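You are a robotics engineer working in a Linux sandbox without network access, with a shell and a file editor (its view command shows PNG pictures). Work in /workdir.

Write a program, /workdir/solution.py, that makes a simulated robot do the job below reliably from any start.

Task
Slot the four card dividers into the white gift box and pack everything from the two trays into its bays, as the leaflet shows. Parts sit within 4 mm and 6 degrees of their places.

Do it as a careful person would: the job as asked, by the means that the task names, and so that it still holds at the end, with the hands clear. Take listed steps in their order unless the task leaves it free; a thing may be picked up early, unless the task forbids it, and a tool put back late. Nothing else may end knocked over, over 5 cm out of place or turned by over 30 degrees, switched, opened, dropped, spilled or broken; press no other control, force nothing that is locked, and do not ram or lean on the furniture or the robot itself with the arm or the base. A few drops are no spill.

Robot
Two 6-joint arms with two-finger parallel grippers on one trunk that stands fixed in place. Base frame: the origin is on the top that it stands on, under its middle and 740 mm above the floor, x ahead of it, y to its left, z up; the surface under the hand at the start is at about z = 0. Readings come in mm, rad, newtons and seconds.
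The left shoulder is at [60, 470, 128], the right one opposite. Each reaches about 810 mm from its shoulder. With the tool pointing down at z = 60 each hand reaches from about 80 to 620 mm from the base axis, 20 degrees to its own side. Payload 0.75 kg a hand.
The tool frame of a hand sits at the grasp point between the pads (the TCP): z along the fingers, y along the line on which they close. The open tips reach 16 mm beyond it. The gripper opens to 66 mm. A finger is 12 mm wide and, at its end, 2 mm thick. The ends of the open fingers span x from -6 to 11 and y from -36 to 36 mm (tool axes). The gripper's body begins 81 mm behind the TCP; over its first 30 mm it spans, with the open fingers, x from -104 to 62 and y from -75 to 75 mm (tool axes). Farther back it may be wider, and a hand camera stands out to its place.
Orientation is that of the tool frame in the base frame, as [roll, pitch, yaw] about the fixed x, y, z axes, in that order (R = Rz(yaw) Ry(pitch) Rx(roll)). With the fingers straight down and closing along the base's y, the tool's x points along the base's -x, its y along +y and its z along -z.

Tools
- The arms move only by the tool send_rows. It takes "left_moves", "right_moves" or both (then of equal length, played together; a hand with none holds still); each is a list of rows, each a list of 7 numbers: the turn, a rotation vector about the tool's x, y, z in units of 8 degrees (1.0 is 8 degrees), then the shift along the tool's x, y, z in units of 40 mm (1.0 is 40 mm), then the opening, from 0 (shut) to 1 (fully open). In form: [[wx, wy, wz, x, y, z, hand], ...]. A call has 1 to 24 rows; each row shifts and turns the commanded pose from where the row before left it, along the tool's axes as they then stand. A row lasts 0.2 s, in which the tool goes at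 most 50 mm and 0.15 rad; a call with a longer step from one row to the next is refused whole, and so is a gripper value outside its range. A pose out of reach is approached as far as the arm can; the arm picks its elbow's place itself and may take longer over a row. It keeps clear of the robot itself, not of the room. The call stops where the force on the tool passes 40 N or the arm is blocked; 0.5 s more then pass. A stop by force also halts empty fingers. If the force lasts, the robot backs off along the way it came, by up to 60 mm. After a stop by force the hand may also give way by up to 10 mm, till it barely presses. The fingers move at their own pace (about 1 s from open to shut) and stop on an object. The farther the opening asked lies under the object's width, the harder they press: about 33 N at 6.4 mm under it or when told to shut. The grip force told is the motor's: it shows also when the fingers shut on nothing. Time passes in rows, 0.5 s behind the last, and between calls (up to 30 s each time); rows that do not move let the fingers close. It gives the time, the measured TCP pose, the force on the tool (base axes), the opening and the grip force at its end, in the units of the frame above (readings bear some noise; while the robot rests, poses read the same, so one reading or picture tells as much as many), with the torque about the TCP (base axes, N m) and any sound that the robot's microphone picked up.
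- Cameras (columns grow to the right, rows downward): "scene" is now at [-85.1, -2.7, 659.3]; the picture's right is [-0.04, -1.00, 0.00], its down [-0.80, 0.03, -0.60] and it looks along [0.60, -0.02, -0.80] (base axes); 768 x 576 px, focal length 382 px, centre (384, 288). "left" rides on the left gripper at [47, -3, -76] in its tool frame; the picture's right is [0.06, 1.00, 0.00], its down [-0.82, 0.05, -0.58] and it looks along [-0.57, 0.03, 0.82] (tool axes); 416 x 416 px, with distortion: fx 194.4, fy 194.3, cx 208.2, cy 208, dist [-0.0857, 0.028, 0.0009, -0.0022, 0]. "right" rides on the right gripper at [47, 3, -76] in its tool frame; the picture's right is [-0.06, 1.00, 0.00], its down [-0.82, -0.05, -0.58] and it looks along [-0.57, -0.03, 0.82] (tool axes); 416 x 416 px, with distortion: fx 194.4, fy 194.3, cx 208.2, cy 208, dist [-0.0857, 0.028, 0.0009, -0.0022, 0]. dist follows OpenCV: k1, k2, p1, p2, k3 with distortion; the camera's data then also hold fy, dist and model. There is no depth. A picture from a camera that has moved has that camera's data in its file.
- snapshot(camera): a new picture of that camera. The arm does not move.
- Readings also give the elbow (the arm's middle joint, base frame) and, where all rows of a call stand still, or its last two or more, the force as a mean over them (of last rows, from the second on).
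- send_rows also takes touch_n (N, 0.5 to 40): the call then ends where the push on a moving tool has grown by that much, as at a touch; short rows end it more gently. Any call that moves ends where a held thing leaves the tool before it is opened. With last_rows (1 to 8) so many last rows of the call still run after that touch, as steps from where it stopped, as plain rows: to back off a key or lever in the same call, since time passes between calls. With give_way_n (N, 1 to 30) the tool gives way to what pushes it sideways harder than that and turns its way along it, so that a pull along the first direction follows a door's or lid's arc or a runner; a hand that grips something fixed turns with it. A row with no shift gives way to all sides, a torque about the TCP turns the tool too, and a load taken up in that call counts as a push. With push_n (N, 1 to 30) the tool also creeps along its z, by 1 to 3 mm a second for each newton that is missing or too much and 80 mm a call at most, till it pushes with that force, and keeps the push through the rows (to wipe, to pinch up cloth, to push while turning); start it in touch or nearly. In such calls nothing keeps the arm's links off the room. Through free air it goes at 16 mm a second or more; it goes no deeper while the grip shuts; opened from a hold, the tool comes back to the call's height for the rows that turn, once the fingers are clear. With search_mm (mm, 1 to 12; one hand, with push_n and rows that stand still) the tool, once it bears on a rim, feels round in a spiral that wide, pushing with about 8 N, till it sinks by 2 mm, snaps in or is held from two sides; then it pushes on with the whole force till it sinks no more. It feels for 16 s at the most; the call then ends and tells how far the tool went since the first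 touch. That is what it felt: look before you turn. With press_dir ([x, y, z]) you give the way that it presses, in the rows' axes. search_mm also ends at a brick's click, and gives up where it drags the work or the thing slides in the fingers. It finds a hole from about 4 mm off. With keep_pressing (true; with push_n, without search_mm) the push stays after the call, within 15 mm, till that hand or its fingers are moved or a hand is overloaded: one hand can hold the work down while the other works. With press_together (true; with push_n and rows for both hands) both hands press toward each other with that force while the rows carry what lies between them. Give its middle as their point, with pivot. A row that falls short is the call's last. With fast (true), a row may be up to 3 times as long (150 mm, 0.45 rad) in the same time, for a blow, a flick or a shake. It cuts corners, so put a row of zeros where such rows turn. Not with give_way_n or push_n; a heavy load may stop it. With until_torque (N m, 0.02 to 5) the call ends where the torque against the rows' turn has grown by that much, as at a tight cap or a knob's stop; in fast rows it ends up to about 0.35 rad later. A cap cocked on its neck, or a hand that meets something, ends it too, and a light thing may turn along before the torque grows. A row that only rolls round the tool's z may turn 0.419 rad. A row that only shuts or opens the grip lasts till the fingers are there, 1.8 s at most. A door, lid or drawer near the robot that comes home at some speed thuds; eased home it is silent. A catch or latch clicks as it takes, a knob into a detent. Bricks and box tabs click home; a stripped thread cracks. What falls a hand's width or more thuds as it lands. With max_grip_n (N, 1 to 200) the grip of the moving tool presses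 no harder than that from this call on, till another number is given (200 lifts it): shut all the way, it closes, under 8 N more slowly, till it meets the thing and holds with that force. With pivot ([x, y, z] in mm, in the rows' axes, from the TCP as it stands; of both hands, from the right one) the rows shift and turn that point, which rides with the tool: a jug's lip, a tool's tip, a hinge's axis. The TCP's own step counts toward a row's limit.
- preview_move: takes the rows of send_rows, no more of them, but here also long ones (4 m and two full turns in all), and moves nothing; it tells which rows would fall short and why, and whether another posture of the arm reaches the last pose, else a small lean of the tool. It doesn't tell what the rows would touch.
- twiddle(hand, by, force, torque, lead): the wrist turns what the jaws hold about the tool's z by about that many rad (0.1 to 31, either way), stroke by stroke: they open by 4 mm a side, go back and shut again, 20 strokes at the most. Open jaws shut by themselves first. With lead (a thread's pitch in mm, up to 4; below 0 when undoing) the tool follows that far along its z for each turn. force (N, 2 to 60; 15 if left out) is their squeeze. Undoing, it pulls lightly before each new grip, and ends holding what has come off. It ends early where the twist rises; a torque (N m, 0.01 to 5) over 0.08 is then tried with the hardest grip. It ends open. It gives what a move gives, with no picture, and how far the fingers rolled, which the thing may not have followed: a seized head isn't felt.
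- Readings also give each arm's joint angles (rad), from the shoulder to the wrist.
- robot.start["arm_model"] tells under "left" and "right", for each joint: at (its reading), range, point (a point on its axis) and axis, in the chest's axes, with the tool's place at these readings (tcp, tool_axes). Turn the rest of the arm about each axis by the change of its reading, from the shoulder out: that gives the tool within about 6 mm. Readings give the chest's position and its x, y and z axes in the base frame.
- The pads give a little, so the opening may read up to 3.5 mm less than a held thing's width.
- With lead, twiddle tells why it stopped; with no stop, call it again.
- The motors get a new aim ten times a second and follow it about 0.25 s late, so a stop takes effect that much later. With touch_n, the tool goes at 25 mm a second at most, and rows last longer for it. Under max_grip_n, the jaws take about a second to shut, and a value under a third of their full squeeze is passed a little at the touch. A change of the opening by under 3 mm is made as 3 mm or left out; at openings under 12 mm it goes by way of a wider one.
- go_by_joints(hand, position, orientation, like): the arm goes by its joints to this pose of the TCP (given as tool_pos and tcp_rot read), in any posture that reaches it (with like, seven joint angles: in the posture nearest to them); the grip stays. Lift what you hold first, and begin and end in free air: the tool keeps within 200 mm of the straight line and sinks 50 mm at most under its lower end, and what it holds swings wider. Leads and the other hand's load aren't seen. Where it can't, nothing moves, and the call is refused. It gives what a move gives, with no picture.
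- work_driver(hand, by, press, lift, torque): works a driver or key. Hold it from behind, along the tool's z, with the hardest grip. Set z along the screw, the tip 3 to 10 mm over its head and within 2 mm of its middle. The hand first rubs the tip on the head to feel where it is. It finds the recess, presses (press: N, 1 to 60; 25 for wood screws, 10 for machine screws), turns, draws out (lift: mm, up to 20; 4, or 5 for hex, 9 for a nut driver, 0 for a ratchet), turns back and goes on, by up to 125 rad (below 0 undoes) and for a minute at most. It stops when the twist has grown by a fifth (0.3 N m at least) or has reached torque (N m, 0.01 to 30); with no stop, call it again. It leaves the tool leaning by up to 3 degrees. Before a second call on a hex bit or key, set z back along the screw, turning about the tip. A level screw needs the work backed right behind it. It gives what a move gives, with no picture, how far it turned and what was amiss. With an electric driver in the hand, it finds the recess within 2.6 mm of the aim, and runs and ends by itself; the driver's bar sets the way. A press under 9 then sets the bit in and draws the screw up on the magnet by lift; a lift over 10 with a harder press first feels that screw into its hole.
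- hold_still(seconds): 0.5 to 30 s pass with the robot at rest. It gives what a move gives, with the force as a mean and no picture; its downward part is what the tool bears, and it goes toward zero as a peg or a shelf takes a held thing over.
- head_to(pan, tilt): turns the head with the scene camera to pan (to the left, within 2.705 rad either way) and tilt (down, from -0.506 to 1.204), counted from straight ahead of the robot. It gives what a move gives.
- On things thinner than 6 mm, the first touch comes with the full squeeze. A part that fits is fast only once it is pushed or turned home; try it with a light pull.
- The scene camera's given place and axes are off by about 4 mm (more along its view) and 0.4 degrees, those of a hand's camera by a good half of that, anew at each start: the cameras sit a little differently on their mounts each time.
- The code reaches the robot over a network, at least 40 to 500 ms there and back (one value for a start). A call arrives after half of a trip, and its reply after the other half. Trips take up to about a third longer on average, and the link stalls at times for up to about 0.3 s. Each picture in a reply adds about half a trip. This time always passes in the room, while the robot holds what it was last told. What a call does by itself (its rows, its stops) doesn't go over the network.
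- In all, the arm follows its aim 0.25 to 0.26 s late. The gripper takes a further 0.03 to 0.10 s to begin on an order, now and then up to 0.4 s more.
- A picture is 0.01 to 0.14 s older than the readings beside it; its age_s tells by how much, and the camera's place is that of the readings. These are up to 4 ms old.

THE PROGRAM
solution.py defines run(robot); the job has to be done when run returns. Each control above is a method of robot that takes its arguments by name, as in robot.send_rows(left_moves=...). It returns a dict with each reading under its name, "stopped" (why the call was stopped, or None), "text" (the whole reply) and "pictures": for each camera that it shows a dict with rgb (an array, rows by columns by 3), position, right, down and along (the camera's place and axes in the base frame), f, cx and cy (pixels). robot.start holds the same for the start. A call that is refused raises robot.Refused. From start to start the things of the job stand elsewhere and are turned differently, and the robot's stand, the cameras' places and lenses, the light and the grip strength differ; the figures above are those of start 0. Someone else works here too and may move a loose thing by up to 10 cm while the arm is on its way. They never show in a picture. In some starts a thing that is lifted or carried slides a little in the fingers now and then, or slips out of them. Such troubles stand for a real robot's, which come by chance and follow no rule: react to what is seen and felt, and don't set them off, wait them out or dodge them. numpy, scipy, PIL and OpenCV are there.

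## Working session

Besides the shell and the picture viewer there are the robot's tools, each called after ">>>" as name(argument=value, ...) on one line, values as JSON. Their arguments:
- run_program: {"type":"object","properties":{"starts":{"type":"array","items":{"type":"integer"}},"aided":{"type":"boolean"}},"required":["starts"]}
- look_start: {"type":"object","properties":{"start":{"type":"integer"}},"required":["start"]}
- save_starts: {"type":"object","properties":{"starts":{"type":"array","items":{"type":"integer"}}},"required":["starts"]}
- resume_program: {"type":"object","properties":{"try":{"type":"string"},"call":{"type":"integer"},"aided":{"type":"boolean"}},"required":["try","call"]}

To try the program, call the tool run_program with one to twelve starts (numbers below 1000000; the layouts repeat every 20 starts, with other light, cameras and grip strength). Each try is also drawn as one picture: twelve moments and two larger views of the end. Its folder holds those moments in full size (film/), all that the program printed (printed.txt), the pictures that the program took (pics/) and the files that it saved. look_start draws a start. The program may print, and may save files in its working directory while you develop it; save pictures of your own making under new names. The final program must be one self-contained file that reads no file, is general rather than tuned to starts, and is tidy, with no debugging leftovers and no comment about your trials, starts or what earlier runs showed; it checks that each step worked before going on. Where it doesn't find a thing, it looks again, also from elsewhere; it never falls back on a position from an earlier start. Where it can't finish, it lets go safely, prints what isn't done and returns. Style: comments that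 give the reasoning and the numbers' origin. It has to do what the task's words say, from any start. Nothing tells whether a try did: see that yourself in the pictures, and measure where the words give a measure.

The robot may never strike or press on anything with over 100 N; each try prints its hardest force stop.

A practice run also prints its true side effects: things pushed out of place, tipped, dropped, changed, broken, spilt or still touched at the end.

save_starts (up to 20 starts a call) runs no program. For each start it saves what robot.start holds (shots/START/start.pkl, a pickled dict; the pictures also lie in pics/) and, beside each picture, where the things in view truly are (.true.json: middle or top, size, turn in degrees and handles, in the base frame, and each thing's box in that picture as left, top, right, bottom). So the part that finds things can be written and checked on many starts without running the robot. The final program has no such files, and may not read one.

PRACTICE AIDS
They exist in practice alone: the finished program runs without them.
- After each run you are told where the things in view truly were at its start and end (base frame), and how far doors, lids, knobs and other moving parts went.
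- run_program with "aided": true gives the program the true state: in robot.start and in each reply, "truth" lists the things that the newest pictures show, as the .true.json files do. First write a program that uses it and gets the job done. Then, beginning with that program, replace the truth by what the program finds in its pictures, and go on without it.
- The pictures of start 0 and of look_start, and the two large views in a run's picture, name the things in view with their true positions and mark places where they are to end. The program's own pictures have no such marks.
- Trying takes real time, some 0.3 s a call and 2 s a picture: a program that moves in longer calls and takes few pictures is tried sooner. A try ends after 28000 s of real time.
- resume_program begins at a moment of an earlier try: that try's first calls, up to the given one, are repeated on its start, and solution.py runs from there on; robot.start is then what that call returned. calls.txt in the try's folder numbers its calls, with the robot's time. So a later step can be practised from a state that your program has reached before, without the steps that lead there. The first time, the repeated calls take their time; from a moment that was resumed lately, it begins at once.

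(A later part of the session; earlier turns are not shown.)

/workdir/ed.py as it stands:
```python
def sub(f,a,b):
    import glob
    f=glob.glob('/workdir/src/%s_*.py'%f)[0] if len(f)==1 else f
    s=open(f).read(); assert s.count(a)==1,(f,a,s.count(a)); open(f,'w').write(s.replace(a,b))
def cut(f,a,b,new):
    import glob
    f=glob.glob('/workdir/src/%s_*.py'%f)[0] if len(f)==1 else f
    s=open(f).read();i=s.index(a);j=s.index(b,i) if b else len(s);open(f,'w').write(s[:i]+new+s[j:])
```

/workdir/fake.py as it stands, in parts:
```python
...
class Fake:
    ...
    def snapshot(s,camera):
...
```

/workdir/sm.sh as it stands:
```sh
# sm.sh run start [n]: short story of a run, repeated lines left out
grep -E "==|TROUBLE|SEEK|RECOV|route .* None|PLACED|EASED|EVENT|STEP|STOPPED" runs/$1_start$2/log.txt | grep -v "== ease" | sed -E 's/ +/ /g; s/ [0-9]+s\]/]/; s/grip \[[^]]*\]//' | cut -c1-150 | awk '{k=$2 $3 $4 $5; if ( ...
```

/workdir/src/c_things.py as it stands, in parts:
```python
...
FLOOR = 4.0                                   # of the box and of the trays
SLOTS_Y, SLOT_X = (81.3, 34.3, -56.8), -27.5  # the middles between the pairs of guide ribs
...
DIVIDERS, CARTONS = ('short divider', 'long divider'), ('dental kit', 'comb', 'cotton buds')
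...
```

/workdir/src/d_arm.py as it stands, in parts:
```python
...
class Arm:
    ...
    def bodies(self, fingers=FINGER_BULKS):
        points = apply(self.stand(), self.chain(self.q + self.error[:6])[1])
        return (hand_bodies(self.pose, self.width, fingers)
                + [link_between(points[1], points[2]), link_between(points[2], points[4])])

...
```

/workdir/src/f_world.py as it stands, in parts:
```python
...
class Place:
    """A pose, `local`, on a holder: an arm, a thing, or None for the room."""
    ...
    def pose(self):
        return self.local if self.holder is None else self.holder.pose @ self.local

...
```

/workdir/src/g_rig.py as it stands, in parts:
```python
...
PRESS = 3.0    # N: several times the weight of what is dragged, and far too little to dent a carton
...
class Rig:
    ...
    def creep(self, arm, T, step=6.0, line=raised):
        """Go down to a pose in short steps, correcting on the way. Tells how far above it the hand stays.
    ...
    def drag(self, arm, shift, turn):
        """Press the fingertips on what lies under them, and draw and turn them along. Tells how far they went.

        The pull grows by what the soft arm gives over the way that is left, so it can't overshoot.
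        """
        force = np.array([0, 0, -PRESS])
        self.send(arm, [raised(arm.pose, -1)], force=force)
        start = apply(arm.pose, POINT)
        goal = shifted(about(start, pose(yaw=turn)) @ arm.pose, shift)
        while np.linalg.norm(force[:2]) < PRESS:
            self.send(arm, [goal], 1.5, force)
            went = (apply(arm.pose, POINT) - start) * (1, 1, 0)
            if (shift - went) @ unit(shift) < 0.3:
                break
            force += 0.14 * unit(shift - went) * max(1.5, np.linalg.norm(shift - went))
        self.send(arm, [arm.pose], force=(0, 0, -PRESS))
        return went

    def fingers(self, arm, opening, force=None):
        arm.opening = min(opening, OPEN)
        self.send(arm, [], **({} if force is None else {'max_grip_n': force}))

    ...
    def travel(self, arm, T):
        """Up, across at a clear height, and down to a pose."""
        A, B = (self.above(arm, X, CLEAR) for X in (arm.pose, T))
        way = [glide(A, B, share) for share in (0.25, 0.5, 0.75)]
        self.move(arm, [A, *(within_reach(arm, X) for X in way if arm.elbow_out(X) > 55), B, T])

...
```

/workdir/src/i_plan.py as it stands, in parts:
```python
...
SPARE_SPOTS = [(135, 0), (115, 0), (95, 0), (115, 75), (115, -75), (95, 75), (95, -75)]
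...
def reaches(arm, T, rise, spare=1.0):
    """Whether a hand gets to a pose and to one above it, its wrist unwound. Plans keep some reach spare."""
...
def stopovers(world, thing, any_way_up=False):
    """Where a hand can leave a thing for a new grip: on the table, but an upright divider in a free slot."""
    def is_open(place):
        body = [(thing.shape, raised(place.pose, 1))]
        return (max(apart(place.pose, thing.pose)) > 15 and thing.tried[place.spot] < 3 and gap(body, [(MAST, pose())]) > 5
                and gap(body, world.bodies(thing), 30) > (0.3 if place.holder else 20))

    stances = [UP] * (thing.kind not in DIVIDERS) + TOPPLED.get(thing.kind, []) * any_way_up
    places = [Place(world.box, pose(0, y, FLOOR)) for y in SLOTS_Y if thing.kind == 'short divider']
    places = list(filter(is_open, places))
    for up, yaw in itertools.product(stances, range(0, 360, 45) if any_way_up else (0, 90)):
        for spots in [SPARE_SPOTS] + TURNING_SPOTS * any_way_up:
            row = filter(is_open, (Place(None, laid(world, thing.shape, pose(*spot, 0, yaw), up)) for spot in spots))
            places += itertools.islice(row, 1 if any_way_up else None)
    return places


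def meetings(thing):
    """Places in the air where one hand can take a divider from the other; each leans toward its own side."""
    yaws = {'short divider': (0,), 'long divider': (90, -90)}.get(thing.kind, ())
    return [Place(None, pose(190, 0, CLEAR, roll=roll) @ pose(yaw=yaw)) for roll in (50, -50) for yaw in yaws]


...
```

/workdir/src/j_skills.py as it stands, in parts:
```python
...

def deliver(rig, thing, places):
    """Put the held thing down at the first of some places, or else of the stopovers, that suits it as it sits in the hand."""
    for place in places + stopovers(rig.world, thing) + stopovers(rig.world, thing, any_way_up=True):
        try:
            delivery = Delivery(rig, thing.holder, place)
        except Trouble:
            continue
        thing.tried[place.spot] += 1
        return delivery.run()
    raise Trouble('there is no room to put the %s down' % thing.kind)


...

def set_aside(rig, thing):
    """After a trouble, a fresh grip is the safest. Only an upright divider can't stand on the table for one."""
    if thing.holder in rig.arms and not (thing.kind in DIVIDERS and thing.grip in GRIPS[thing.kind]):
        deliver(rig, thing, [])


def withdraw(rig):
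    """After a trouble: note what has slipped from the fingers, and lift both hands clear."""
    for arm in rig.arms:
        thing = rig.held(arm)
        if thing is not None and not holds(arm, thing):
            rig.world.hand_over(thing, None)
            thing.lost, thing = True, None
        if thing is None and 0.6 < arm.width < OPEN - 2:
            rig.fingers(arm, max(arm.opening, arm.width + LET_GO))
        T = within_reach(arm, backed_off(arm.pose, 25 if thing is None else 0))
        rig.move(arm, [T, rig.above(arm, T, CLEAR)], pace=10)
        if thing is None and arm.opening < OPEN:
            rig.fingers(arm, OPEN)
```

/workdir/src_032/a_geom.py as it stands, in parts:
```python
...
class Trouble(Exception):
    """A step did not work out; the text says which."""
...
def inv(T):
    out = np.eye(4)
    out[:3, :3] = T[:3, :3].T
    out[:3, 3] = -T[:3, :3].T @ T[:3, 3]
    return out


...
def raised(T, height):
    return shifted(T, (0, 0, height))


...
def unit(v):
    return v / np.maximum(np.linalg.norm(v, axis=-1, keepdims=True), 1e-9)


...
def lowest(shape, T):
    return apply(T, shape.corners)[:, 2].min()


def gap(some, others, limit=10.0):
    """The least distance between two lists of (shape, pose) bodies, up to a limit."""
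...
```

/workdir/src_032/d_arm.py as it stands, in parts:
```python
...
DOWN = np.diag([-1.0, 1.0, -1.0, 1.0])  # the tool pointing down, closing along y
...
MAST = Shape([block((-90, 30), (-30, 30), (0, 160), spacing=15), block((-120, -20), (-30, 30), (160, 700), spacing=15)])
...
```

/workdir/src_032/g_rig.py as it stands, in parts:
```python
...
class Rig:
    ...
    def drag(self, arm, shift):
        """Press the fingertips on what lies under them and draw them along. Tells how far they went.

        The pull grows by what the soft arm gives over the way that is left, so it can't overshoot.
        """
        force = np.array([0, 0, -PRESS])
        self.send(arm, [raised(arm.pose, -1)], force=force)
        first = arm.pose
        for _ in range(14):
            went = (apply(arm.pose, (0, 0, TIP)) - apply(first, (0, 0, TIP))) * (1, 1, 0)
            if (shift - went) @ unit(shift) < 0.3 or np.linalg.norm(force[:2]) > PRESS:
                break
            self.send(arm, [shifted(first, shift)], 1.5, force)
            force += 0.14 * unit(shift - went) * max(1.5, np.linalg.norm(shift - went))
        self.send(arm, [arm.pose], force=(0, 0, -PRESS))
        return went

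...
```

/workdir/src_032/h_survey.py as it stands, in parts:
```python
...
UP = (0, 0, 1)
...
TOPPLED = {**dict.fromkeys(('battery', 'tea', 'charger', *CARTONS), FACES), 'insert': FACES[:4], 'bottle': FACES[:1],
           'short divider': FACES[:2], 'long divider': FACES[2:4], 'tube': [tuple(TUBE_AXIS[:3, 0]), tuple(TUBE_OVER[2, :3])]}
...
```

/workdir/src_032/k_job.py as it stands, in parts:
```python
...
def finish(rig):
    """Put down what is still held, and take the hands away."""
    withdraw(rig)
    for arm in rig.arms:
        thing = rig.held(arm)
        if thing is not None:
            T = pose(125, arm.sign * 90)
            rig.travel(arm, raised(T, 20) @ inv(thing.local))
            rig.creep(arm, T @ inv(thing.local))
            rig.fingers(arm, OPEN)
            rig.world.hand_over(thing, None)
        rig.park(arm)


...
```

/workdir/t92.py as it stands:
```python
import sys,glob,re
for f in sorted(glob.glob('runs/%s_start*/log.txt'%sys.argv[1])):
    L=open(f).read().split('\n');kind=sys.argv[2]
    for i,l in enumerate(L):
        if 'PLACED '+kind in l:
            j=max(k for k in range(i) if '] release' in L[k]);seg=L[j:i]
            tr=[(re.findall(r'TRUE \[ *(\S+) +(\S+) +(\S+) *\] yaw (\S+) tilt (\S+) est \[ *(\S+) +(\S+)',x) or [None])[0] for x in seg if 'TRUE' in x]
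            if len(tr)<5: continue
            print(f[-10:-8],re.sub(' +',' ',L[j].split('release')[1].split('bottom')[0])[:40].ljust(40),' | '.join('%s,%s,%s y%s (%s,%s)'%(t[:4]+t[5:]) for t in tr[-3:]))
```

```bash
cd /workdir && export OMP_NUM_THREADS=1 OPENBLAS_NUM_THREADS=1 && cat > e1.py <<'EOF'
from ed import *
sub('g','''        while np.linalg.norm(force[:2]) < PRESS:
''','''        for _ in range(14):
''')
sub('g','''            if (shift - went) @ unit(shift) < 0.3:
                break
            force += 0.14 * unit(shift - went) * max(1.5, np.linalg.norm(shift - went))
''','''            force += 0.14 * unit(shift - went) * max(1.5, np.linalg.norm(shift - went))
            if (shift - went) @ unit(shift) < 0.3 or np.linalg.norm(force[:2]) > PRESS:
                break
''')
sub('i','''    """Where a hand can leave a thing for a new grip: on the table, but an upright divider in a free slot."""''',
'''    """Where a hand can leave a thing for a new grip: on the table, but a divider stands safer in a free slot."""''')
sub('i','''    stances = [UP] * (thing.kind not in DIVIDERS) + TOPPLED.get(thing.kind, []) * any_way_up
    places = [Place(world.box, pose(0, y, FLOOR)) for y in SLOTS_Y if thing.kind == 'short divider']
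    places = list(filter(is_open, places))
''','''    if thing.kind == 'short divider' and not any_way_up:
        return list(filter(is_open, (Place(world.box, pose(0, y, FLOOR)) for y in SLOTS_Y)))
    places, stances = [], [UP] + TOPPLED.get(thing.kind, []) * any_way_up
''')
sub('i','''def meetings(thing):''','''def last_resort(world, thing):
    """The roomiest place on the table for a held thing, however it sits in the fingers."""
    def merit(T):
        return (reaches(thing.holder, T @ inv(thing.local), 90, 0),
                gap([(thing.shape, T)], world.bodies(thing) + [(MAST, pose())], 20))

    poses = [pose(*spot, 0, yaw) @ DOWN @ thing.local for spot in SPARE_SPOTS for yaw in (0, 90, -90)]
    return Place(None, max((raised(T, -lowest(thing.shape, T)) for T in poses), key=merit))


def meetings(thing):''')
cut('j','def deliver(','        try:','''def deliver(rig, thing, places):
    """Put the held thing down at the first of some places that suits it as it sits in the hand, or else wherever it can."""
    world = rig.world
    for place in places + stopovers(world, thing) + stopovers(world, thing, any_way_up=True) + [last_resort(world, thing)]:
''')
cut('j','def set_aside(','def withdraw','''def set_aside(rig, thing):
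    """After a trouble, a fresh grip on the table is the safest."""
    if thing.holder in rig.arms:
        deliver(rig, thing, stopovers(rig.world, thing, any_way_up=thing.kind in DIVIDERS))


''')
sub('k','''            T = pose(125, arm.sign * 90)
            rig.travel(arm, raised(T, 20) @ inv(thing.local))
            rig.creep(arm, T @ inv(thing.local))
''','''            T = last_resort(rig.world, thing).pose @ inv(thing.local)
            rig.travel(arm, raised(T, 20))
            rig.creep(arm, T)
''')
EOF
python3 e1.py; cat build.py; sed -n 1,12p t77.py; sed -n 1,40p fake.py
```

```text
import sys,glob
src=''.join(open(f).read() for f in sorted(glob.glob('/workdir/src/[a-z]_*.py')))
for f in sys.argv[1:]: src+='\n\n'+open(f).read()
open('/workdir/solution.py','w').write(src)
compile(src,'solution.py','exec')
"""plans for all steps, from true layouts"""
from t72 import *
for run in sys.argv[1:]:
    w,done=cp(run,0);out=[]
    for n,(kind,x,y,z) in enumerate(PACKING):
        place=Place(w.box,pose(x,y,FLOOR+z));thing=min((t for t in w.of_kind(kind) if t not in done),key=lambda t:apart(t.pose,w.box.pose)[0]);s=kind[:5]
        for leg in range(3):
            goal=centred(w,thing,place);r=route(w,thing,goal)
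            if r is None: s+=' NONE';break
            arm,grip,stop=r;s+=' '+arm.side[0]
            if stop is goal:
                c,rel=landing(w,arm,thing,grip,goal.pose,75);s+='%d'%round(lowest(thing.shape,rel))+('r%dp%d'%tuple(st6(rel)[3:5].round()) if tilt_of(rel)>1 else '');break
"""fake.py start [first last] [event...] : physics-free robot, for logic tests. events: k:move:dx:dy:yaw k:slip k:topple k:box:dx:dy:yaw k:tray:dx:dy:yaw"""
import sys,os,pickle,json,glob,time
S=int(sys.argv[1]);first,last=map(int,sys.argv[2:4]);events=[a.split(':') for a in sys.argv[4:]]
d=f'/workdir/runs/fake_start{S}';os.system(f'rm -rf {d};mkdir -p {d}');os.chdir(d)
src=''.join(open(f).read() for f in sorted(glob.glob('/workdir/src/[a-z]_*.py')))+'\n\n'+open('/workdir/shim.py').read();open('all.py','w').write(src)
exec(compile(src,d+'/all.py','exec'))
_d=open('/workdir/dev.py').read();_N=NAMES;exec(_d[_d.index('NAMES='):]);W0=truth_world(S);NAMES=_N
class Fake:
    class Refused(Exception): pass
    def __init__(s):
        s.start=pickle.load(open(f'/workdir/shots/{S}/start.pkl','rb'));s.arms={k:Arm(k,s.start,0) for k in('left','right')};s.W=W0;s.t=0;s.rays={};s.held={}
        for a in s.arms.values(): a.cmd=a.reading;a.aim=a.q.copy()
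        s.box=[w for w in s.W if w[0]=='box'][0];used=[]
        for k,x,y,z in PACKING[:first]:
            w=min((w for w in s.W if w[0]==k and not any(w is u for u in used)),key=lambda w:apart(w[1],s.box[1])[0]);used.append(w)
        s.pre=list(zip(used,PACKING))
    def reply(s,stopped=None):
        r=dict(stopped=stopped,t=s.t,text='')
        for k,a in s.arms.items():
            a.pose=T=a.chain(a.q)[0];r.update({k+'_tool_pos':T[:3,3].tolist(),k+'_tcp_rot':Rotation.from_matrix(T[:3,:3]).as_euler('xyz').tolist(),k+'_joint angles':np.insert(a.q,2,0).tolist(),k+'_gripper_width':a.width,k+'_gripper_force':10})
            if k in s.held: s.held[k][0][1]=T@s.held[k][1]
        return r
    def go(s,a):
        aim=a.solve(a.cmd,a.aim)
        if aim is None: print('FAKE: no ik');return
        a.aim=aim;a.q=np.clip(a.q,aim-a.sag-a.stick,aim-a.sag+a.stick)
    def go_by_joints(s,hand,position,orientation,like):
        a=s.arms[hand];a.cmd=pose(*position,*np.array(orientation)[::-1]/DEG);s.go(a);return s.reply()
    def settle(s,w,up=None):
        sh=SHAPES[w[0]];ups=[(0,0,1)]+TOPPLED.get(w[0],[])
        up=up or max(ups,key=lambda u:(w[1][:3,:3]@u)[2]);m=apply(w[1],sh.middle)
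        on=[v for v in s.W if v[0] in FURNITURE and (np.abs(apply(inv(v[1]),m))<SHAPES[v[0]].high)[:2].all()]
        G=type('G',(),{'level':lambda *a:FLOOR if on else 0})()
        w[1]=raised(laid(G,sh,w[1],up),16.5 if w[0]=='towel' and on and on[0][0]=='box' else 0)
    def event(s,a,k):
        for e in events:
            if int(e[0])!=STEP[0]: continue
            if e[1] in('move','tray') and not s.held and a.pose[2,3]<130 and a.width>30:
                w=min((w for w in s.W if w[0] not in FURNITURE),key=lambda w:np.linalg.norm(w[1][:2,3]-a.pose[:2,3]))
            elif e[1]=='box' and k in s.held and np.linalg.norm(a.pose[:2,3]-s.box[1][:2,3])<170: w=s.box
```

```bash
cd /workdir && export OMP_NUM_THREADS=1 OPENBLAS_NUM_THREADS=1 && timeout 300 python3 t77.py 032_start49 032_start43 && cat > extra.py <<'EOF'
_run3=run;_take3=take
def run(robot):
    global RESUME,UNTIL,take,look_over
    t=robot.start['t'];look_over=lambda *a:None
    RESUME,UNTIL=min([(469,('032_start49',3),6),(2238,('032_start45',17),18),(1845,('032_start41',13),14)],key=lambda x:abs(x[0]-t))[1:]
    if UNTIL==6:
        n=[2]
        def take(rig,arm,thing,grip):
            _take3(rig,arm,thing,grip);n[0]-=1
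            if n[0]>=0: raise Trouble('EVENT test')
    _run3(robot)
EOF
python3 build.py shim.py extra.py
```

```text
032_start49 [341. -40.   0.] short l(0,34) r0|short l0|short l0|long  l0|tube r(135,0) l20r8p-5|tube r18|charg l23r8p0|charg l19|inser l(135,0) r0|denta r0r20p0|cotto r0r-20p0|comb r5r0p5|cable l(135,0) r1r20p0|tea r0r-8p0|towel r0r12p0|towel r3r0p-15|batte l(135,0) r9|batte l(135,0) r13|bottl r0|bottl r0
032_start43 [334. -69.  -5.] short l(0,81) r0|short l0|short l0|long  l0|tube r32r8p0|tube r17|charg l23r8p0|charg l19|inser l(135,0) r0|denta r0r20p0|cotto r0r-20p0|comb r5r0p5|cable l(135,0) r1r20p0|tea r0r-8p0|towel r0r12p0|towel r3r0p-15|batte l(135,0) r9|batte l(135,0) r13|bottl r0|bottl r0
```

>>> resume_program(try="032_start49", call=276, aided=true)

```text
start 49: the program ran to its end; ended at 1140 s after 336 calls; force stops 0; side effects: none; picture: runs/033_start49/film.png
truly, at the start (base frame, mm): white gift box middle [335.0, -40.0, 31.0], turned -90.0 degrees; short divider middle [431.0, 250.0, 22.0], turned -90.0 degrees; short divider middle [399.0, 250.0, 22.0], turned -90.0 degrees; short divider middle [367.0, 250.0, 22.0], turned -90.0 degrees; long divider middle [464.0, 250.0, 22.0], turned -90.0 degrees; bottle insert middle [250.0, 161.0, 19.0], turned -90.0 degrees; gift bottle middle [243.0, -373.0, 46.0], turned -93.0 degrees; gift bottle middle [240.0, -432.0, 46.0], turned -93.0 degrees; spare battery middle [275.0, 357.0, 36.0], turned -90.0 degrees; travel charger middle [311.0, 241.0, 16.0], turned -90.0 degrees; cream gift tube middle [421.0, -229.0, 18.0], turned -93.0 degrees; spare battery middle [275.0, 299.0, 36.0], turned -90.0 degrees; travel charger middle [247.0, 241.0, 16.0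], turned -90.0 degrees; cream gift tube middle [418.0, -292.0, 18.0], turned -93.0 degrees; coiled cable middle [316.0, 161.0, 13.0], turned 0.0 degrees; tea carton middle [313.0, -406.0, 19.0], turned -3.0 degrees
truly, at the end (base frame, mm): white gift box middle [331.0, -40.0, 31.0], turned -90.0 degrees; short divider middle [331.0, 42.0, 22.0], turned 0.0 degrees; short divider middle [331.0, -5.0, 22.0], turned 0.0 degrees; short divider middle [332.0, -96.0, 22.0], turned 0.0 degrees; long divider middle [303.0, -39.0, 22.0], turned -90.0 degrees; bottle insert middle [250.0, 161.0, 19.0], turned -90.0 degrees; gift bottle middle [243.0, -373.0, 46.0], turned -93.0 degrees; gift bottle middle [240.0, -432.0, 46.0], turned -93.0 degrees; spare battery middle [275.0, 357.0, 36.0], turned -90.0 degrees; travel charger middle [311.0, 241.0, 16.0], turned -90.0 degrees; cream gift tube middle [362.0, 66.0, 18.0], turned -89.0 degrees; spare battery middle [275.0, 299.0, 36.0], turned -90.0 degrees; travel charger middle [247.0, 241.0, 16.0], turned -90.0 degrees; cream gift tube middle [363.0, 20.0, 18.0], turned -90.0 degrees; coiled cable middle [316.0, 161.0, 13.0], turned 0.0 degrees; tea carton middle [313.0, -406.0, 19.0], turned -3.0 degrees
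```

```bash
cd /workdir && grep -E "==|TROUBLE|SEEK|RECOV|PLACED|EASED|CHASED|opened" runs/033_start49/log.txt | sed -E 's/ +/ /g' | cut -c1-150; python3 t92.py 033 tube
```

```text
[277 474s] == take long divider left [470.9 252.3 21.7] grip [ 0. 2.2 35.8] [ 0.5 7.9 90.7] w 3
[291 497s] TROUBLE EVENT test
[295 507s] TROUBLE there is no room for the long divider
[309 528s] opened TRUE [-230.8 261.9 15.4] yaw 0 tilt 21 est [-224.7 263. 16.3]
[313 534s] PLACED long divider 0.51/292 [-1.7 -0.6 0. 0. -0.1 -0.3]
[313 534s] == ease long divider [-29.9 -3. 0. 0. 0. 0. ]
[317 551s] TROUBLE the long divider is not where it should be
[322 566s] SEEK long divider 0.15 [-41.6 -5.3 0. -0. 0.1 0.1]
[322 566s] SEEK long divider 0.15 [-41.6 -5.3 0. -0. 0.1 0.1]
[328 583s] RECOVERED long divider 116 s [ 90.2 219.9 1.5] yaw 55 tilt 90 TRUE [-245. 261.9 1. ] yaw 0 tilt 90 est [-246.3 261.8 0.5]
[328 583s] == take long divider left [ 90.2 219.9 1.5] grip [ 16. -44. 18.] [ -0. -0. -90.2] w 36
[340 634s] TROUBLE the long divider is not in the hand
[346 648s] == take long divider left [ 90.7 220.1 2.7] grip [ 16. -44. 18.] [ 0.5 -0.2 -90.2] w 36
[356 669s] TROUBLE the long divider is not in the hand
[363 685s] == take long divider left [ 90.7 220. 3. ] grip [ 16. -44. 18.] [ 0.6 -0.1 -90.2] w 36
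[373 706s] TROUBLE the long divider is not in the hand
[379 720s] == take long divider left [ 90.7 220. 3.1] grip [ 16. -44. 18.] [ 0.6 -0.1 -90.2] w 36
[391 746s] TROUBLE EVENT test
[396 758s] TROUBLE there is no room for the long divider
[396 758s] TROUBLE there is no room for the long divider
[396 758s] TROUBLE there is no room for the long divider
[396 758s] TROUBLE there is no room for the long divider
[396 758s] TROUBLE there is no room for the long divider
[396 758s] TROUBLE there is no room for the long divider
[396 758s] TROUBLE there is no room for the long divider
[396 758s] TROUBLE there is no room for the long divider
[396 758s] TROUBLE there is no room for the long divider
[396 758s] TROUBLE there is no room for the long divider
[396 758s] TROUBLE there is no room for the long divider
[396 758s] TROUBLE there is no room for the long divider
[396 758s] TROUBLE there is no room for the long divider
[396 758s] TROUBLE there is no room for the long divider
[396 758s] TROUBLE there is no room for the long divider
[396 758s] TROUBLE there is no room for the long divider
[396 758s] TROUBLE there is no room for the long divider
[396 758s] TROUBLE there is no room for the long divider
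[396 758s] TROUBLE there is no room for the long divider
[396 758s] TROUBLE there is no room for the long divider
[396 758s] TROUBLE there is no room for the long divider
[396 758s] TROUBLE there is no room for the long divider
[396 758s] TROUBLE there is no room for the long divider
[396 758s] TROUBLE there is no room for the long divider
[406 774s] opened TRUE [-201.6 42.3 1.1] yaw 0 tilt 90 est [-203.3 41.9 2.7]
[410 780s] PLACED long divider 0.86/125 [ 0. 0. -0.4 -0.3 0. 0.1]
[411 786s] == take long divider right [135.4 0.1 1.5] grip [ 16. -44. 18.] [ 0. 0.1 89.7] w 36
[440 837s] opened TRUE [-149. 53.2 126.6] yaw 89 tilt 49 est [-149.7 52.7 127.5]
[446 854s] CHASED long divider from 0.28 by [ 0.4 1.8 -0.2 -0.2 0.1 -1.3]
[455 871s] CHASED long divider from 0.13 by [-0.1 -1. -0.5 -1.2 0.3 2.7]
[491 920s] opened TRUE [-28. 0.1 21.6] yaw 0 tilt 0 est [-27. 0.1 22.5]
[496 926s] PLACED long divider 0.92/502 [-0.2 0.2 0. -0. 0. -0. ]
[497 938s] == take tube right [ 430.5 -229.2 16.6] grip [-23. 0. 23.5] [-0.4 -0.3 -3.2] w 23.5
[519 974s] opened TRUE [-202.9 40.5 13.4] yaw 0 tilt 2 est [-201.4 40.8 13.7]
[523 980s] PLACED tube 0.93/108 [-0.6 -0.2 0. -0. 0. -0. ]
[524 990s] == take tube left [135.3 -0.2 13.9] grip [-23. 0. 25.5] [-0. 0. -0.] w 23.5
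[561 1050s] opened TRUE [ 32.1 104.7 17.7] yaw 0 tilt 2 est [ 31.5 103.6 42.6]
[566 1056s] PLACED tube 0.75/109 [-1.6 -1.3 -0.1 -0. -0.3 0.5]
[567 1063s] == take tube right [ 426.7 -292.8 17.1] grip [-25.2 0. 23.3] [-0.4 -8.4 -2.7] w 23.5
[602 1118s] opened TRUE [32.7 59.6 18. ] yaw 0 tilt 2 est [33.6 58.8 36.3]
[607 1124s] PLACED tube 0.62/106 [-1.2 1.3 -0.1 -0. 0. -0.4]
49  [0. 0. 0. 0. 0. 0.]                     -201.9,40.5,15.4 y0 (-201.4,41.1) | -202.9,40.5,13.4 y0 (-201.4,40.8) | -202.6,41.8,13.6 y0 (-202.7,41.6)
49  [-0.5 -0.2 24.7 8. -5. 0.3]             31.,103.7,43.7 y0 (31.4,103.7) | 32.1,104.7,17.7 y0 (31.5,103.6) | 31.9,104.7,17.8 y0 (31.7,105.1)
49  [-0. 0. 18.2 0. 0. 0. ]                 33.6,59.7,38. y0 (33.3,59.2) | 32.7,59.6,18. y0 (33.6,58.8) | 32.5,59.7,18. y0 (32.2,59.6)
```

>>> resume_program(try="032_start45", call=1248, aided=true)

```text
start 45: the program ran to its end; ended at 2741 s after 251 calls; force stops 0; side effects: none; picture: runs/034_start45/film.png
truly, at the start (base frame, mm): white gift box middle [335.0, -43.0, 31.0], turned -89.0 degrees; short divider middle [438.0, 262.0, 22.0], turned -91.0 degrees; short divider middle [406.0, 263.0, 22.0], turned -91.0 degrees; short divider middle [374.0, 263.0, 22.0], turned -91.0 degrees; long divider middle [471.0, 262.0, 22.0], turned -91.0 degrees; bottle insert middle [255.0, 177.0, 19.0], turned -91.0 degrees; gift bottle middle [250.0, -381.0, 46.0], turned -93.0 degrees; gift bottle middle [246.0, -441.0, 46.0], turned -93.0 degrees; spare battery middle [284.0, 372.0, 36.0], turned -91.0 degrees; travel charger middle [318.0, 256.0, 16.0], turned -91.0 degrees; cream gift tube middle [429.0, -239.0, 18.0], turned -93.0 degrees; spare battery middle [283.0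, 314.0, 36.0], turned -91.0 degrees; travel charger middle [254.0, 257.0, 16.0], turned -91.0 degrees; cream gift tube middle [425.0, -303.0, 18.0], turned -93.0 degrees; coiled cable middle [321.0, 176.0, 13.0], turned -1.0 degrees; tea carton middle [320.0, -416.0, 19.0], turned -3.0 degrees
truly, at the end (base frame, mm): white gift box middle [334.0, -42.0, 31.0], turned -90.0 degrees; short divider middle [333.0, 39.0, 22.0], turned 0.0 degrees; short divider middle [333.0, -8.0, 22.0], turned 0.0 degrees; short divider middle [334.0, -100.0, 22.0], turned 0.0 degrees; long divider middle [306.0, -42.0, 22.0], turned -90.0 degrees; bottle insert middle [274.0, -136.0, 19.0], turned -90.0 degrees; gift bottle middle [250.0, -381.0, 46.0], turned -93.0 degrees; gift bottle middle [246.0, -441.0, 46.0], turned -93.0 degrees; spare battery middle [367.0, -119.0, 36.0], turned -90.0 degrees; travel charger middle [273.0, 62.0, 16.0], turned -91.0 degrees; cream gift tube middle [364.0, 61.0, 18.0], turned -88.0 degrees; spare battery middle [368.0, -151.0, 36.0], turned -90.0 degrees; travel charger middle [273.0, 15.0, 16.0], turned -90.0 degrees; cream gift tube middle [363.0, 16.0, 18.0], turned -90.0 degrees; coiled cable middle [273.0, -33.0, 13.0], turned -89.0 degrees; tea carton middle [272.0, -76.0, 19.0], turned -90.0 degrees
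```

>>> resume_program(try="032_start41", call=1023, aided=true)

```text
start 41: the program crashed; ended at 1965 s after 62 calls; force stops 0; side effects: gb hank is still touched; picture: runs/035_start41/film.png
truly, at the start (base frame, mm): white gift box middle [342.0, -49.0, 31.0], turned -92.0 degrees; short divider middle [439.0, 248.0, 22.0], turned -91.0 degrees; short divider middle [407.0, 248.0, 22.0], turned -91.0 degrees; short divider middle [375.0, 249.0, 22.0], turned -91.0 degrees; long divider middle [471.0, 247.0, 22.0], turned -91.0 degrees; bottle insert middle [255.0, 164.0, 19.0], turned -91.0 degrees; gift bottle middle [251.0, -383.0, 46.0], turned -92.0 degrees; gift bottle middle [250.0, -443.0, 46.0], turned -92.0 degrees; spare battery middle [285.0, 359.0, 36.0], turned -91.0 degrees; travel charger middle [318.0, 242.0, 16.0], turned -91.0 degrees; cream gift tube middle [426.0, -235.0, 18.0], turned -92.0 degrees; spare battery middle [284.0, 301.0, 36.0], turned -91.0 degrees; travel charger middle [254.0, 244.0, 16.0], turned -91.0 degrees; cream gift tube middle [425.0, -299.0, 18.0], turned -92.0 degrees; coiled cable middle [321.0, 162.0, 13.0], turned -1.0 degrees; tea carton middle [323.0, -415.0, 19.0], turned -2.0 degrees
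truly, at the end (base frame, mm): white gift box middle [341.0, -47.0, 31.0], turned -92.0 degrees; short divider middle [344.0, 34.0, 22.0], turned -2.0 degrees; short divider middle [342.0, -13.0, 22.0], turned -2.0 degrees; short divider middle [339.0, -104.0, 22.0], turned -2.0 degrees; long divider middle [314.0, -46.0, 22.0], turned -92.0 degrees; bottle insert middle [279.0, -138.0, 19.0], turned -92.0 degrees; gift bottle middle [251.0, -383.0, 46.0], turned -92.0 degrees; gift bottle middle [250.0, -443.0, 46.0], turned -92.0 degrees; spare battery middle [285.0, 359.0, 36.0], turned -91.0 degrees; travel charger middle [285.0, 59.0, 16.0], turned -90.0 degrees; cream gift tube middle [376.0, 56.0, 18.0], turned -91.0 degrees; spare battery middle [284.0, 301.0, 36.0], turned -91.0 degrees; travel charger middle [282.0, 12.0, 16.0], turned -91.0 degrees; cream gift tube middle [374.0, 10.0, 18.0], turned -91.0 degrees; coiled cable middle [281.0, -35.0, 13.0], turned -85.0 degrees; tea carton middle [279.0, -76.0, 19.0], turned -92.0 degrees
Traceback (most recent call last):
  File "solution.py", line 2550, in run
    _run3(robot)
    ~~~~~^^^^^^^
  File "solution.py", line 2536, in run
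    _run(Counting(robot))
    ~~~~^^^^^^^^^^^^^^^^^
  File "solution.py", line 2409, in run
    pack_step(rig, step, packed)
    ~~~~~~~~~^^^^^^^^^^^^^^^^^^^
  File "solution.py", line 2535, in pack_step
    elif n<UNTIL: _ps(rig,step,packed)
                  ~~~^^^^^^^^^^^^^^^^^
  File "solution.py", line 2487, in g
    r=f(*a,**k)
  File "solution.py", line 2371, in pack_step
    pack(rig, other, packed[other], packed, FAIR)
    ~~~~^^^^^^^^^^^^^^^^^^^^^^^^^^^^^^^^^^^^^^^^^
  File "solution.py", line 2353, in pack
    advance(rig, thing, place, packed)
    ~~~~~~~^^^^^^^^^^^^^^^^^^^^^^^^^^^
  File "solution.py", line 2322, in advance
    if easy and lies_within(thing, place, 9) and tilt_of(thing.pose) < 4 and ease(rig, thing, place):
                                                                             ~~~~^^^^^^^^^^^^^^^^^^^
  File "solution.py", line 2487, in g
    r=f(*a,**k)
  File "solution.py", line 2182, in ease
    went = rig.drag(arm, (apply(place.pose, spot) - apply(thing.pose, spot)) * (1, 1, 0), turn)
  File "solution.py", line 2488, in g
    if after: after(r,s,*a,**k)
              ~~~~~^^^^^^^^^^^^
TypeError: <lambda>() takes 5 positional arguments but 6 were given
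```

```bash
cd /workdir && sed -i 's/lambda r,s,rig,a,sh:log(. drag.,sh,/lambda r,s,rig,a,sh,tu:log(" drag",sh,round(tu,1),/' shim.py && grep -n "drag" shim.py | cut -c1-120; sed -n '/\[30[0-9] /,/\[39[0-1] /p' runs/033_start49/log.txt | sed -E 's/ +/ /g' | cut -c1-140 | grep -v "no room" | head -52; bash sm.sh 034 45
```

```text
98:wrap(Rig,'drag',None,lambda r,s,rig,a,sh,tu:log(" drag",sh,round(tu,1),'went',r))
[302 520s] look 5 left fit 0.71 innov 0.1 0.02 
[302 520s] follow long 0.71/459 on 1.00 TRUE [-223.8 261.9 28.5] yaw 0 tilt 1 est [-224.4 262.3 30.4]
[302 520s] inspect z 13.5 off [ 0.3 -0.3 0.4 -0.2 -0.2 -0. ] miss 0.4 slid 0.1 inhand [-1.3 -1.1 -0.7]
[307 526s] look 6 left fit 0.91 innov 0.1 0.02 
[307 526s] follow long 0.91/393 on 1.00 TRUE [-224.8 261.9 16.5] yaw 0 tilt 1 est [-224.8 261.6 18.6]
[307 526s] inspect z 1.7 off [-0.1 -1. 0.5 -0.2 0. -0.1] miss 1.0 slid 0.5 inhand [-1.3 -1.2 -0.8]
[309 528s] opened TRUE [-230.8 261.9 15.4] yaw 0 tilt 21 est [-224.7 263. 16.3]
[313 534s] look 7 left fit 0.60 innov 2.1 0.39 
[313 534s] follow long 0.51/292 on 1.00 TRUE [-245.1 261.6 0.4] yaw 0 tilt 90 est [-228. 261.4 16.4]
[313 534s] PLACED long divider 0.51/292 [-1.7 -0.6 0. 0. -0.1 -0.3]
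[313 534s] route 0.9 s None
[313 534s] == ease long divider [-29.9 -3. 0. 0. 0. 0. ]
[317 551s] look 8 right fit 0.79 innov 0.4 0.26 long :0.17
[317 551s] look 9 left fit 0.69 innov 0.8 0.35 long :0.14
[317 551s] TROUBLE the long divider is not where it should be
[322 566s] look 10 scene fit 0.79 innov 0.1 0.02 long :0.15
[322 566s] SEEK long divider 0.15 [-41.6 -5.3 0. -0. 0.1 0.1]
[322 566s] SEEK long divider 0.15 [-41.6 -5.3 0. -0. 0.1 0.1]
[324 574s] look 11 left fit 0.72 innov 0.8 0.17 long :0.15
[326 579s] look 12 left fit 0.74 innov 0.4 0.09 long :0.15
[328 583s] look 13 left fit 0.72 innov 1.5 0.12 long :0.15
[328 583s] examine 3 0.00
[328 583s] examine 32 1.09
[328 583s] RECOVERED long divider 116 s [ 90.2 219.9 1.5] yaw 55 tilt 90 TRUE [-245. 261.9 1. ] yaw 0 tilt 90 est [-246.3 261.8 0.5]
[328 583s] route 0.5 s [190. 0. 118. 39. -39. 83.7]
[328 583s] == take long divider left [ 90.2 219.9 1.5] grip [ 16. -44. 18.] [ -0. -0. -90.2] w 36
[330 616s] look 14 left fit 0.80 innov 0.1 0.21 
[330 616s] follow long 0.81/151 on 1.00 TRUE [-245. 261.8 1.1] yaw 0 tilt 90 est [-246. 261.6 1.1]
[334 622s] look 15 left fit 0.88 innov 0.2 0.02 
[334 622s] follow long 0.88/140 on 1.00 TRUE [-245. 261.8 1.2] yaw 0 tilt 90 est [-245.8 261.2 1.4]
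[339 628s] look 16 left fit 0.88 innov 0.1 0.00 
[339 628s] follow long 0.88/142 on 1.00 TRUE [-245. 261.9 1.2] yaw 0 tilt 90 est [-245.9 261.4 1.5]
[340 634s] TROUBLE the long divider is not in the hand
[346 648s] look 17 scene fit 0.81 innov 0.2 0.03 
[346 648s] route 0.5 s [190. 0. 118. 39. -39. 83.7]
[346 648s] == take long divider left [ 90.7 220.1 2.7] grip [ 16. -44. 18.] [ 0.5 -0.2 -90.2] w 36
[348 654s] look 18 left fit 0.86 innov 0.2 0.11 
[348 654s] follow long 0.86/145 on 1.00 TRUE [-245.1 261.7 1.3] yaw 0 tilt 90 est [-246. 261.8 2.1]
[352 660s] look 19 left fit 0.87 innov 0.1 0.01 
[352 660s] follow long 0.87/152 on 1.00 TRUE [-245.1 261.7 1.3] yaw 0 tilt 90 est [-245.8 261.9 2.1]
[355 663s] look 20 left fit 0.92 innov 0.1 0.01 
[355 663s] follow long 0.92/154 on 1.00 TRUE [-245.1 261.7 1.3] yaw 0 tilt 90 est [-245.8 261.7 2.2]
[356 669s] TROUBLE the long divider is not in the hand
[363 685s] look 21 scene fit 0.81 innov 0.1 0.01 
[363 685s] route 0.5 s [190. 0. 118. 39. -39. 83.7]
[363 685s] == take long divider left [ 90.7 220. 3. ] grip [ 16. -44. 18.] [ 0.6 -0.1 -90.2] w 36
[365 691s] look 22 left fit 0.87 innov 0.1 0.10 
[365 691s] follow long 0.88/153 on 1.00 TRUE [-245.2 261.6 1.3] yaw 0 tilt 90 est [-246.1 261.8 2.2]
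[369 697s] look 23 left fit 0.88 innov 0.1 0.01 
[369 697s] follow long 0.88/157 on 1.00 TRUE [-245.2 261.6 1.3] yaw 0 tilt 90 est [-246.1 262. 2.3]
[372 700s] look 24 left fit 0.89 innov 0.1 0.01 
[372 700s] follow long 0.89/161 on 1.00 TRUE [-245.2 261.6 1.3] yaw 0 tilt 90 est [-246. 261.9 2.3]
[1249] == take battery left [282.6 376.4 36.2]  [ 0.1 -0.1 -1.3] w 28
[1262] STOPPED stopped in row 5 (left hand): the held thing left the tool; the commanded pose is now the measured one
[1262] TROUBLE the left arm was stopped: stopped in row 5 (left hand): the held thing left the tool; the commanded pose is now the measured one
[1268] SEEK battery 0.83 False
[1268] SEEK battery 0.83 False
[1274] RECOVERED battery 45 s [279.8 453.3 14. ] yaw -10 tilt 90 TRUE [-52.1 492.1 13.8] yaw -14 tilt 90 est [-51.8 494.1 13.8]
[1274] == take battery left [279.8 453.3 14. ]  [-0. 30. -9.7] w 64.0
[1302] PLACED battery 0.75/112 [ 0.1 0.1 0.7 -0.2 -0. 0.1]
[1304] == take battery right [135.3 -0.6 50.4]  [ -0.1 -45. 134.9] w 28.05
[1336] PLACED battery 0.88/107 [ 0.2 0. -0.1 0. -0. 0.1]
[1336] == take battery right [ 110.2 -220. 31.9]  [ 0. -0. 0.1] w 28
[1351] STOPPED stopped in row 6 (right hand): the held thing left the tool; the commanded pose is now the measured one
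[1351] TROUBLE the right arm was stopped: stopped in row 6 (right hand): the held thing left the tool; the commanded pose is now the measured one
[1357] SEEK battery 0.91 False
[1357] SEEK battery 0.91 False
[1363] RECOVERED battery 49 s [ 102.3 -202.3 14. ] yaw -15 tilt 90 TRUE [-230.7 -161.1 14.5] yaw 75 tilt 90 est [-230.6 -161.4 14.5]
[1377] TROUBLE there is no room for the battery
[1377] TROUBLE there is no room for the battery
[1390] PLACED battery 0.94/118 [-0.6 0.1 -2.7 0. -0.8 -0. ]
[1419] PLACED battery 0.88/77 [ 0. -0.4 2.4 -0. -0. -0. ]
[1452] PLACED battery 0.88/103 [ 0.4 0. -0.1 0. -0. -1.2]
[1494] PLACED battery 0.88/136 [-0.1 0.7 -0. -0.1 0.1 -0.3]
```

```bash
cd /workdir && sed -n 336,343p runs/033_start49/calls.txt; cat > solution.py <<'EOF'
def run(robot):
    s=robot.start
    print({k:v for k,v in s.items() if k.startswith('left_') and 'joint' not in k})
    robot.snapshot(camera='left')
EOF
```

```text
336 624.9 s send_rows
337 626.2 s send_rows
338 627.5 s send_rows
339 627.7 s snapshot
340 633.8 s send_rows
341 635.0 s send_rows
342 639.2 s send_rows
343 640.5 s send_rows
```

>>> resume_program(try="033_start49", call=340, aided=true)

```text
start 49: the program ran to its end; ended at 634 s after 1 calls; force stops 0; side effects: none; picture: runs/036_start49/film.png
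truly, at the start (base frame, mm): white gift box middle [335.0, -40.0, 31.0], turned -90.0 degrees; short divider middle [431.0, 250.0, 22.0], turned -90.0 degrees; short divider middle [399.0, 250.0, 22.0], turned -90.0 degrees; short divider middle [367.0, 250.0, 22.0], turned -90.0 degrees; long divider middle [464.0, 250.0, 22.0], turned -90.0 degrees; bottle insert middle [250.0, 161.0, 19.0], turned -90.0 degrees; gift bottle middle [243.0, -373.0, 46.0], turned -93.0 degrees; gift bottle middle [240.0, -432.0, 46.0], turned -93.0 degrees; spare battery middle [275.0, 357.0, 36.0], turned -90.0 degrees; travel charger middle [311.0, 241.0, 16.0], turned -90.0 degrees; cream gift tube middle [421.0, -229.0, 18.0], turned -93.0 degrees; spare battery middle [275.0, 299.0, 36.0], turned -90.0 degrees; travel charger middle [247.0, 241.0, 16.0], turned -90.0 degrees; cream gift tube middle [418.0, -292.0, 18.0], turned -93.0 degrees; coiled cable middle [316.0, 161.0, 13.0], turned 0.0 degrees; tea carton middle [313.0, -406.0, 19.0], turned -3.0 degrees
truly, at the end (base frame, mm): white gift box middle [331.0, -40.0, 31.0], turned -90.0 degrees; short divider middle [331.0, 41.0, 22.0], turned 0.0 degrees; short divider middle [331.0, -6.0, 22.0], turned 0.0 degrees; short divider middle [331.0, -97.0, 22.0], turned 0.0 degrees; long divider middle [84.0, 220.0, 2.0], turned -90.0 degrees; bottle insert middle [250.0, 161.0, 19.0], turned -90.0 degrees; gift bottle middle [243.0, -373.0, 46.0], turned -93.0 degrees; gift bottle middle [240.0, -432.0, 46.0], turned -93.0 degrees; spare battery middle [275.0, 357.0, 36.0], turned -90.0 degrees; travel charger middle [311.0, 241.0, 16.0], turned -90.0 degrees; cream gift tube middle [421.0, -229.0, 18.0], turned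 -93.0 degrees; spare battery middle [275.0, 299.0, 36.0], turned -90.0 degrees; travel charger middle [247.0, 241.0, 16.0], turned -90.0 degrees; cream gift tube middle [418.0, -292.0, 18.0], turned -93.0 degrees; coiled cable middle [316.0, 161.0, 13.0], turned 0.0 degrees; tea carton middle [313.0, -406.0, 19.0], turned -3.0 degrees
{'left_tool_pos': [83.0, 180.3, 18.4], 'left_tcp_rot': [-3.11, -0.01, 1.633], 'left_wrist_force': [-2.1, 0.4, 19.2], 'left_mean force': [-3.48, 1.63, 18.45], 'left_moment': [0.62, 0.37, -0.02], 'left_gripper_width': 53.1, 'left_gripper_force': 5.2, 'left_elbow': [68.0, 395.0, 424.0]}
```

```bash
cd /workdir && ls && wc -l src/*.py && cat build.py && cat ed.py
```

```text
all
an1.py
an2.py
an3.py
an4.py
an5.py
an6.py
an7.py
an8.py
base.py
build.py
bundle.py
bx.py
cal7.pkl
cams.pkl
cams0.pkl
cams7.pkl
dev.py
drops.py
e1.py
e40.py
e41.py
e50.py
e51.py
e52.py
e53.py
e60.py
e61.py
e62.py
ed.py
ev.py
extra.py
f1.txt
f2.txt
fake.py
fit7.pkl
fitb0.pkl
fitb7.pkl
fric.pkl
keepout.pkl
kin.py
lk.py
lk2.py
lm.py
lz.py
lz2.py
lz3.py
mont.py
o0.txt
o1.txt
o2.txt
pics
runs
rv.py
s2.py
shapes_dev.py
shim.py
shots
sl.sh
sm.sh
solution.py
src
src_016
src_019
src_025
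src_026
src_027
src_030
src_032
src_old
start0
t1.py
t10.py
t11.py
t12.py
t13.py
t14.py
t15.py
t16.py
t17.py
t18.py
t19.py
t2.py
t20.py
t21.py
t22.py
t23.py
t24.py
t25.py
t26.py
t27.py
t28.py
t29.py
t3.py
t30.py
t31.py
t32.py
t33.py
t34.py
t35.py
t4.py
t40.py
t41.py
t42.py
t43.py
t44.py
t45.py
t46.py
t5.py
t50.py
t51.py
t52.py
t53.py
t54.py
t55.py
t56.py
t57.py
t58.py
t59.py
t6.py
t60.py
t61.py
t62.py
t63.py
t64.py
t65.py
t66.py
t67.py
t68.py
t69.py
t7.py
t70.py
t71.py
t72.py
t73.py
t74.py
t75.py
t76.py
t77.py
t78.py
t8.py
t80.py
t81.py
t82.py
t83.py
t84.py
t85.py
t86.py
t87.py
t88.py
t89.py
t9.py
t90.py
t91.py
t92.py
t93.pkl
t93.py
t94.py
t95.py
t96.py
t96_0.pkl
t96_1.pkl
t97.py
t98.py
tl.py
v
x1.py
x2.py
x3.py
x4.py
x5.py
x6.py
x7.py
x8.py
zm.py
   255 src/a_geom.py
   178 src/b_view.py
   127 src/c_things.py
   217 src/d_arm.py
   126 src/e_find.py
   316 src/f_world.py
   152 src/g_rig.py
   255 src/h_survey.py
   322 src/i_plan.py
   322 src/j_skills.py
   150 src/k_job.py
  2420 total
import sys,glob
src=''.join(open(f).read() for f in sorted(glob.glob('/workdir/src/[a-z]_*.py')))
for f in sys.argv[1:]: src+='\n\n'+open(f).read()
open('/workdir/solution.py','w').write(src)
compile(src,'solution.py','exec')
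def sub(f,a,b):
    import glob
    f=glob.glob('/workdir/src/%s_*.py'%f)[0] if len(f)==1 else f
    s=open(f).read(); assert s.count(a)==1,(f,a,s.count(a)); open(f,'w').write(s.replace(a,b))
def cut(f,a,b,new):
    import glob
    f=glob.glob('/workdir/src/%s_*.py'%f)[0] if len(f)==1 else f
    s=open(f).read();i=s.index(a);j=s.index(b,i) if b else len(s);open(f,'w').write(s[:i]+new+s[j:])
```

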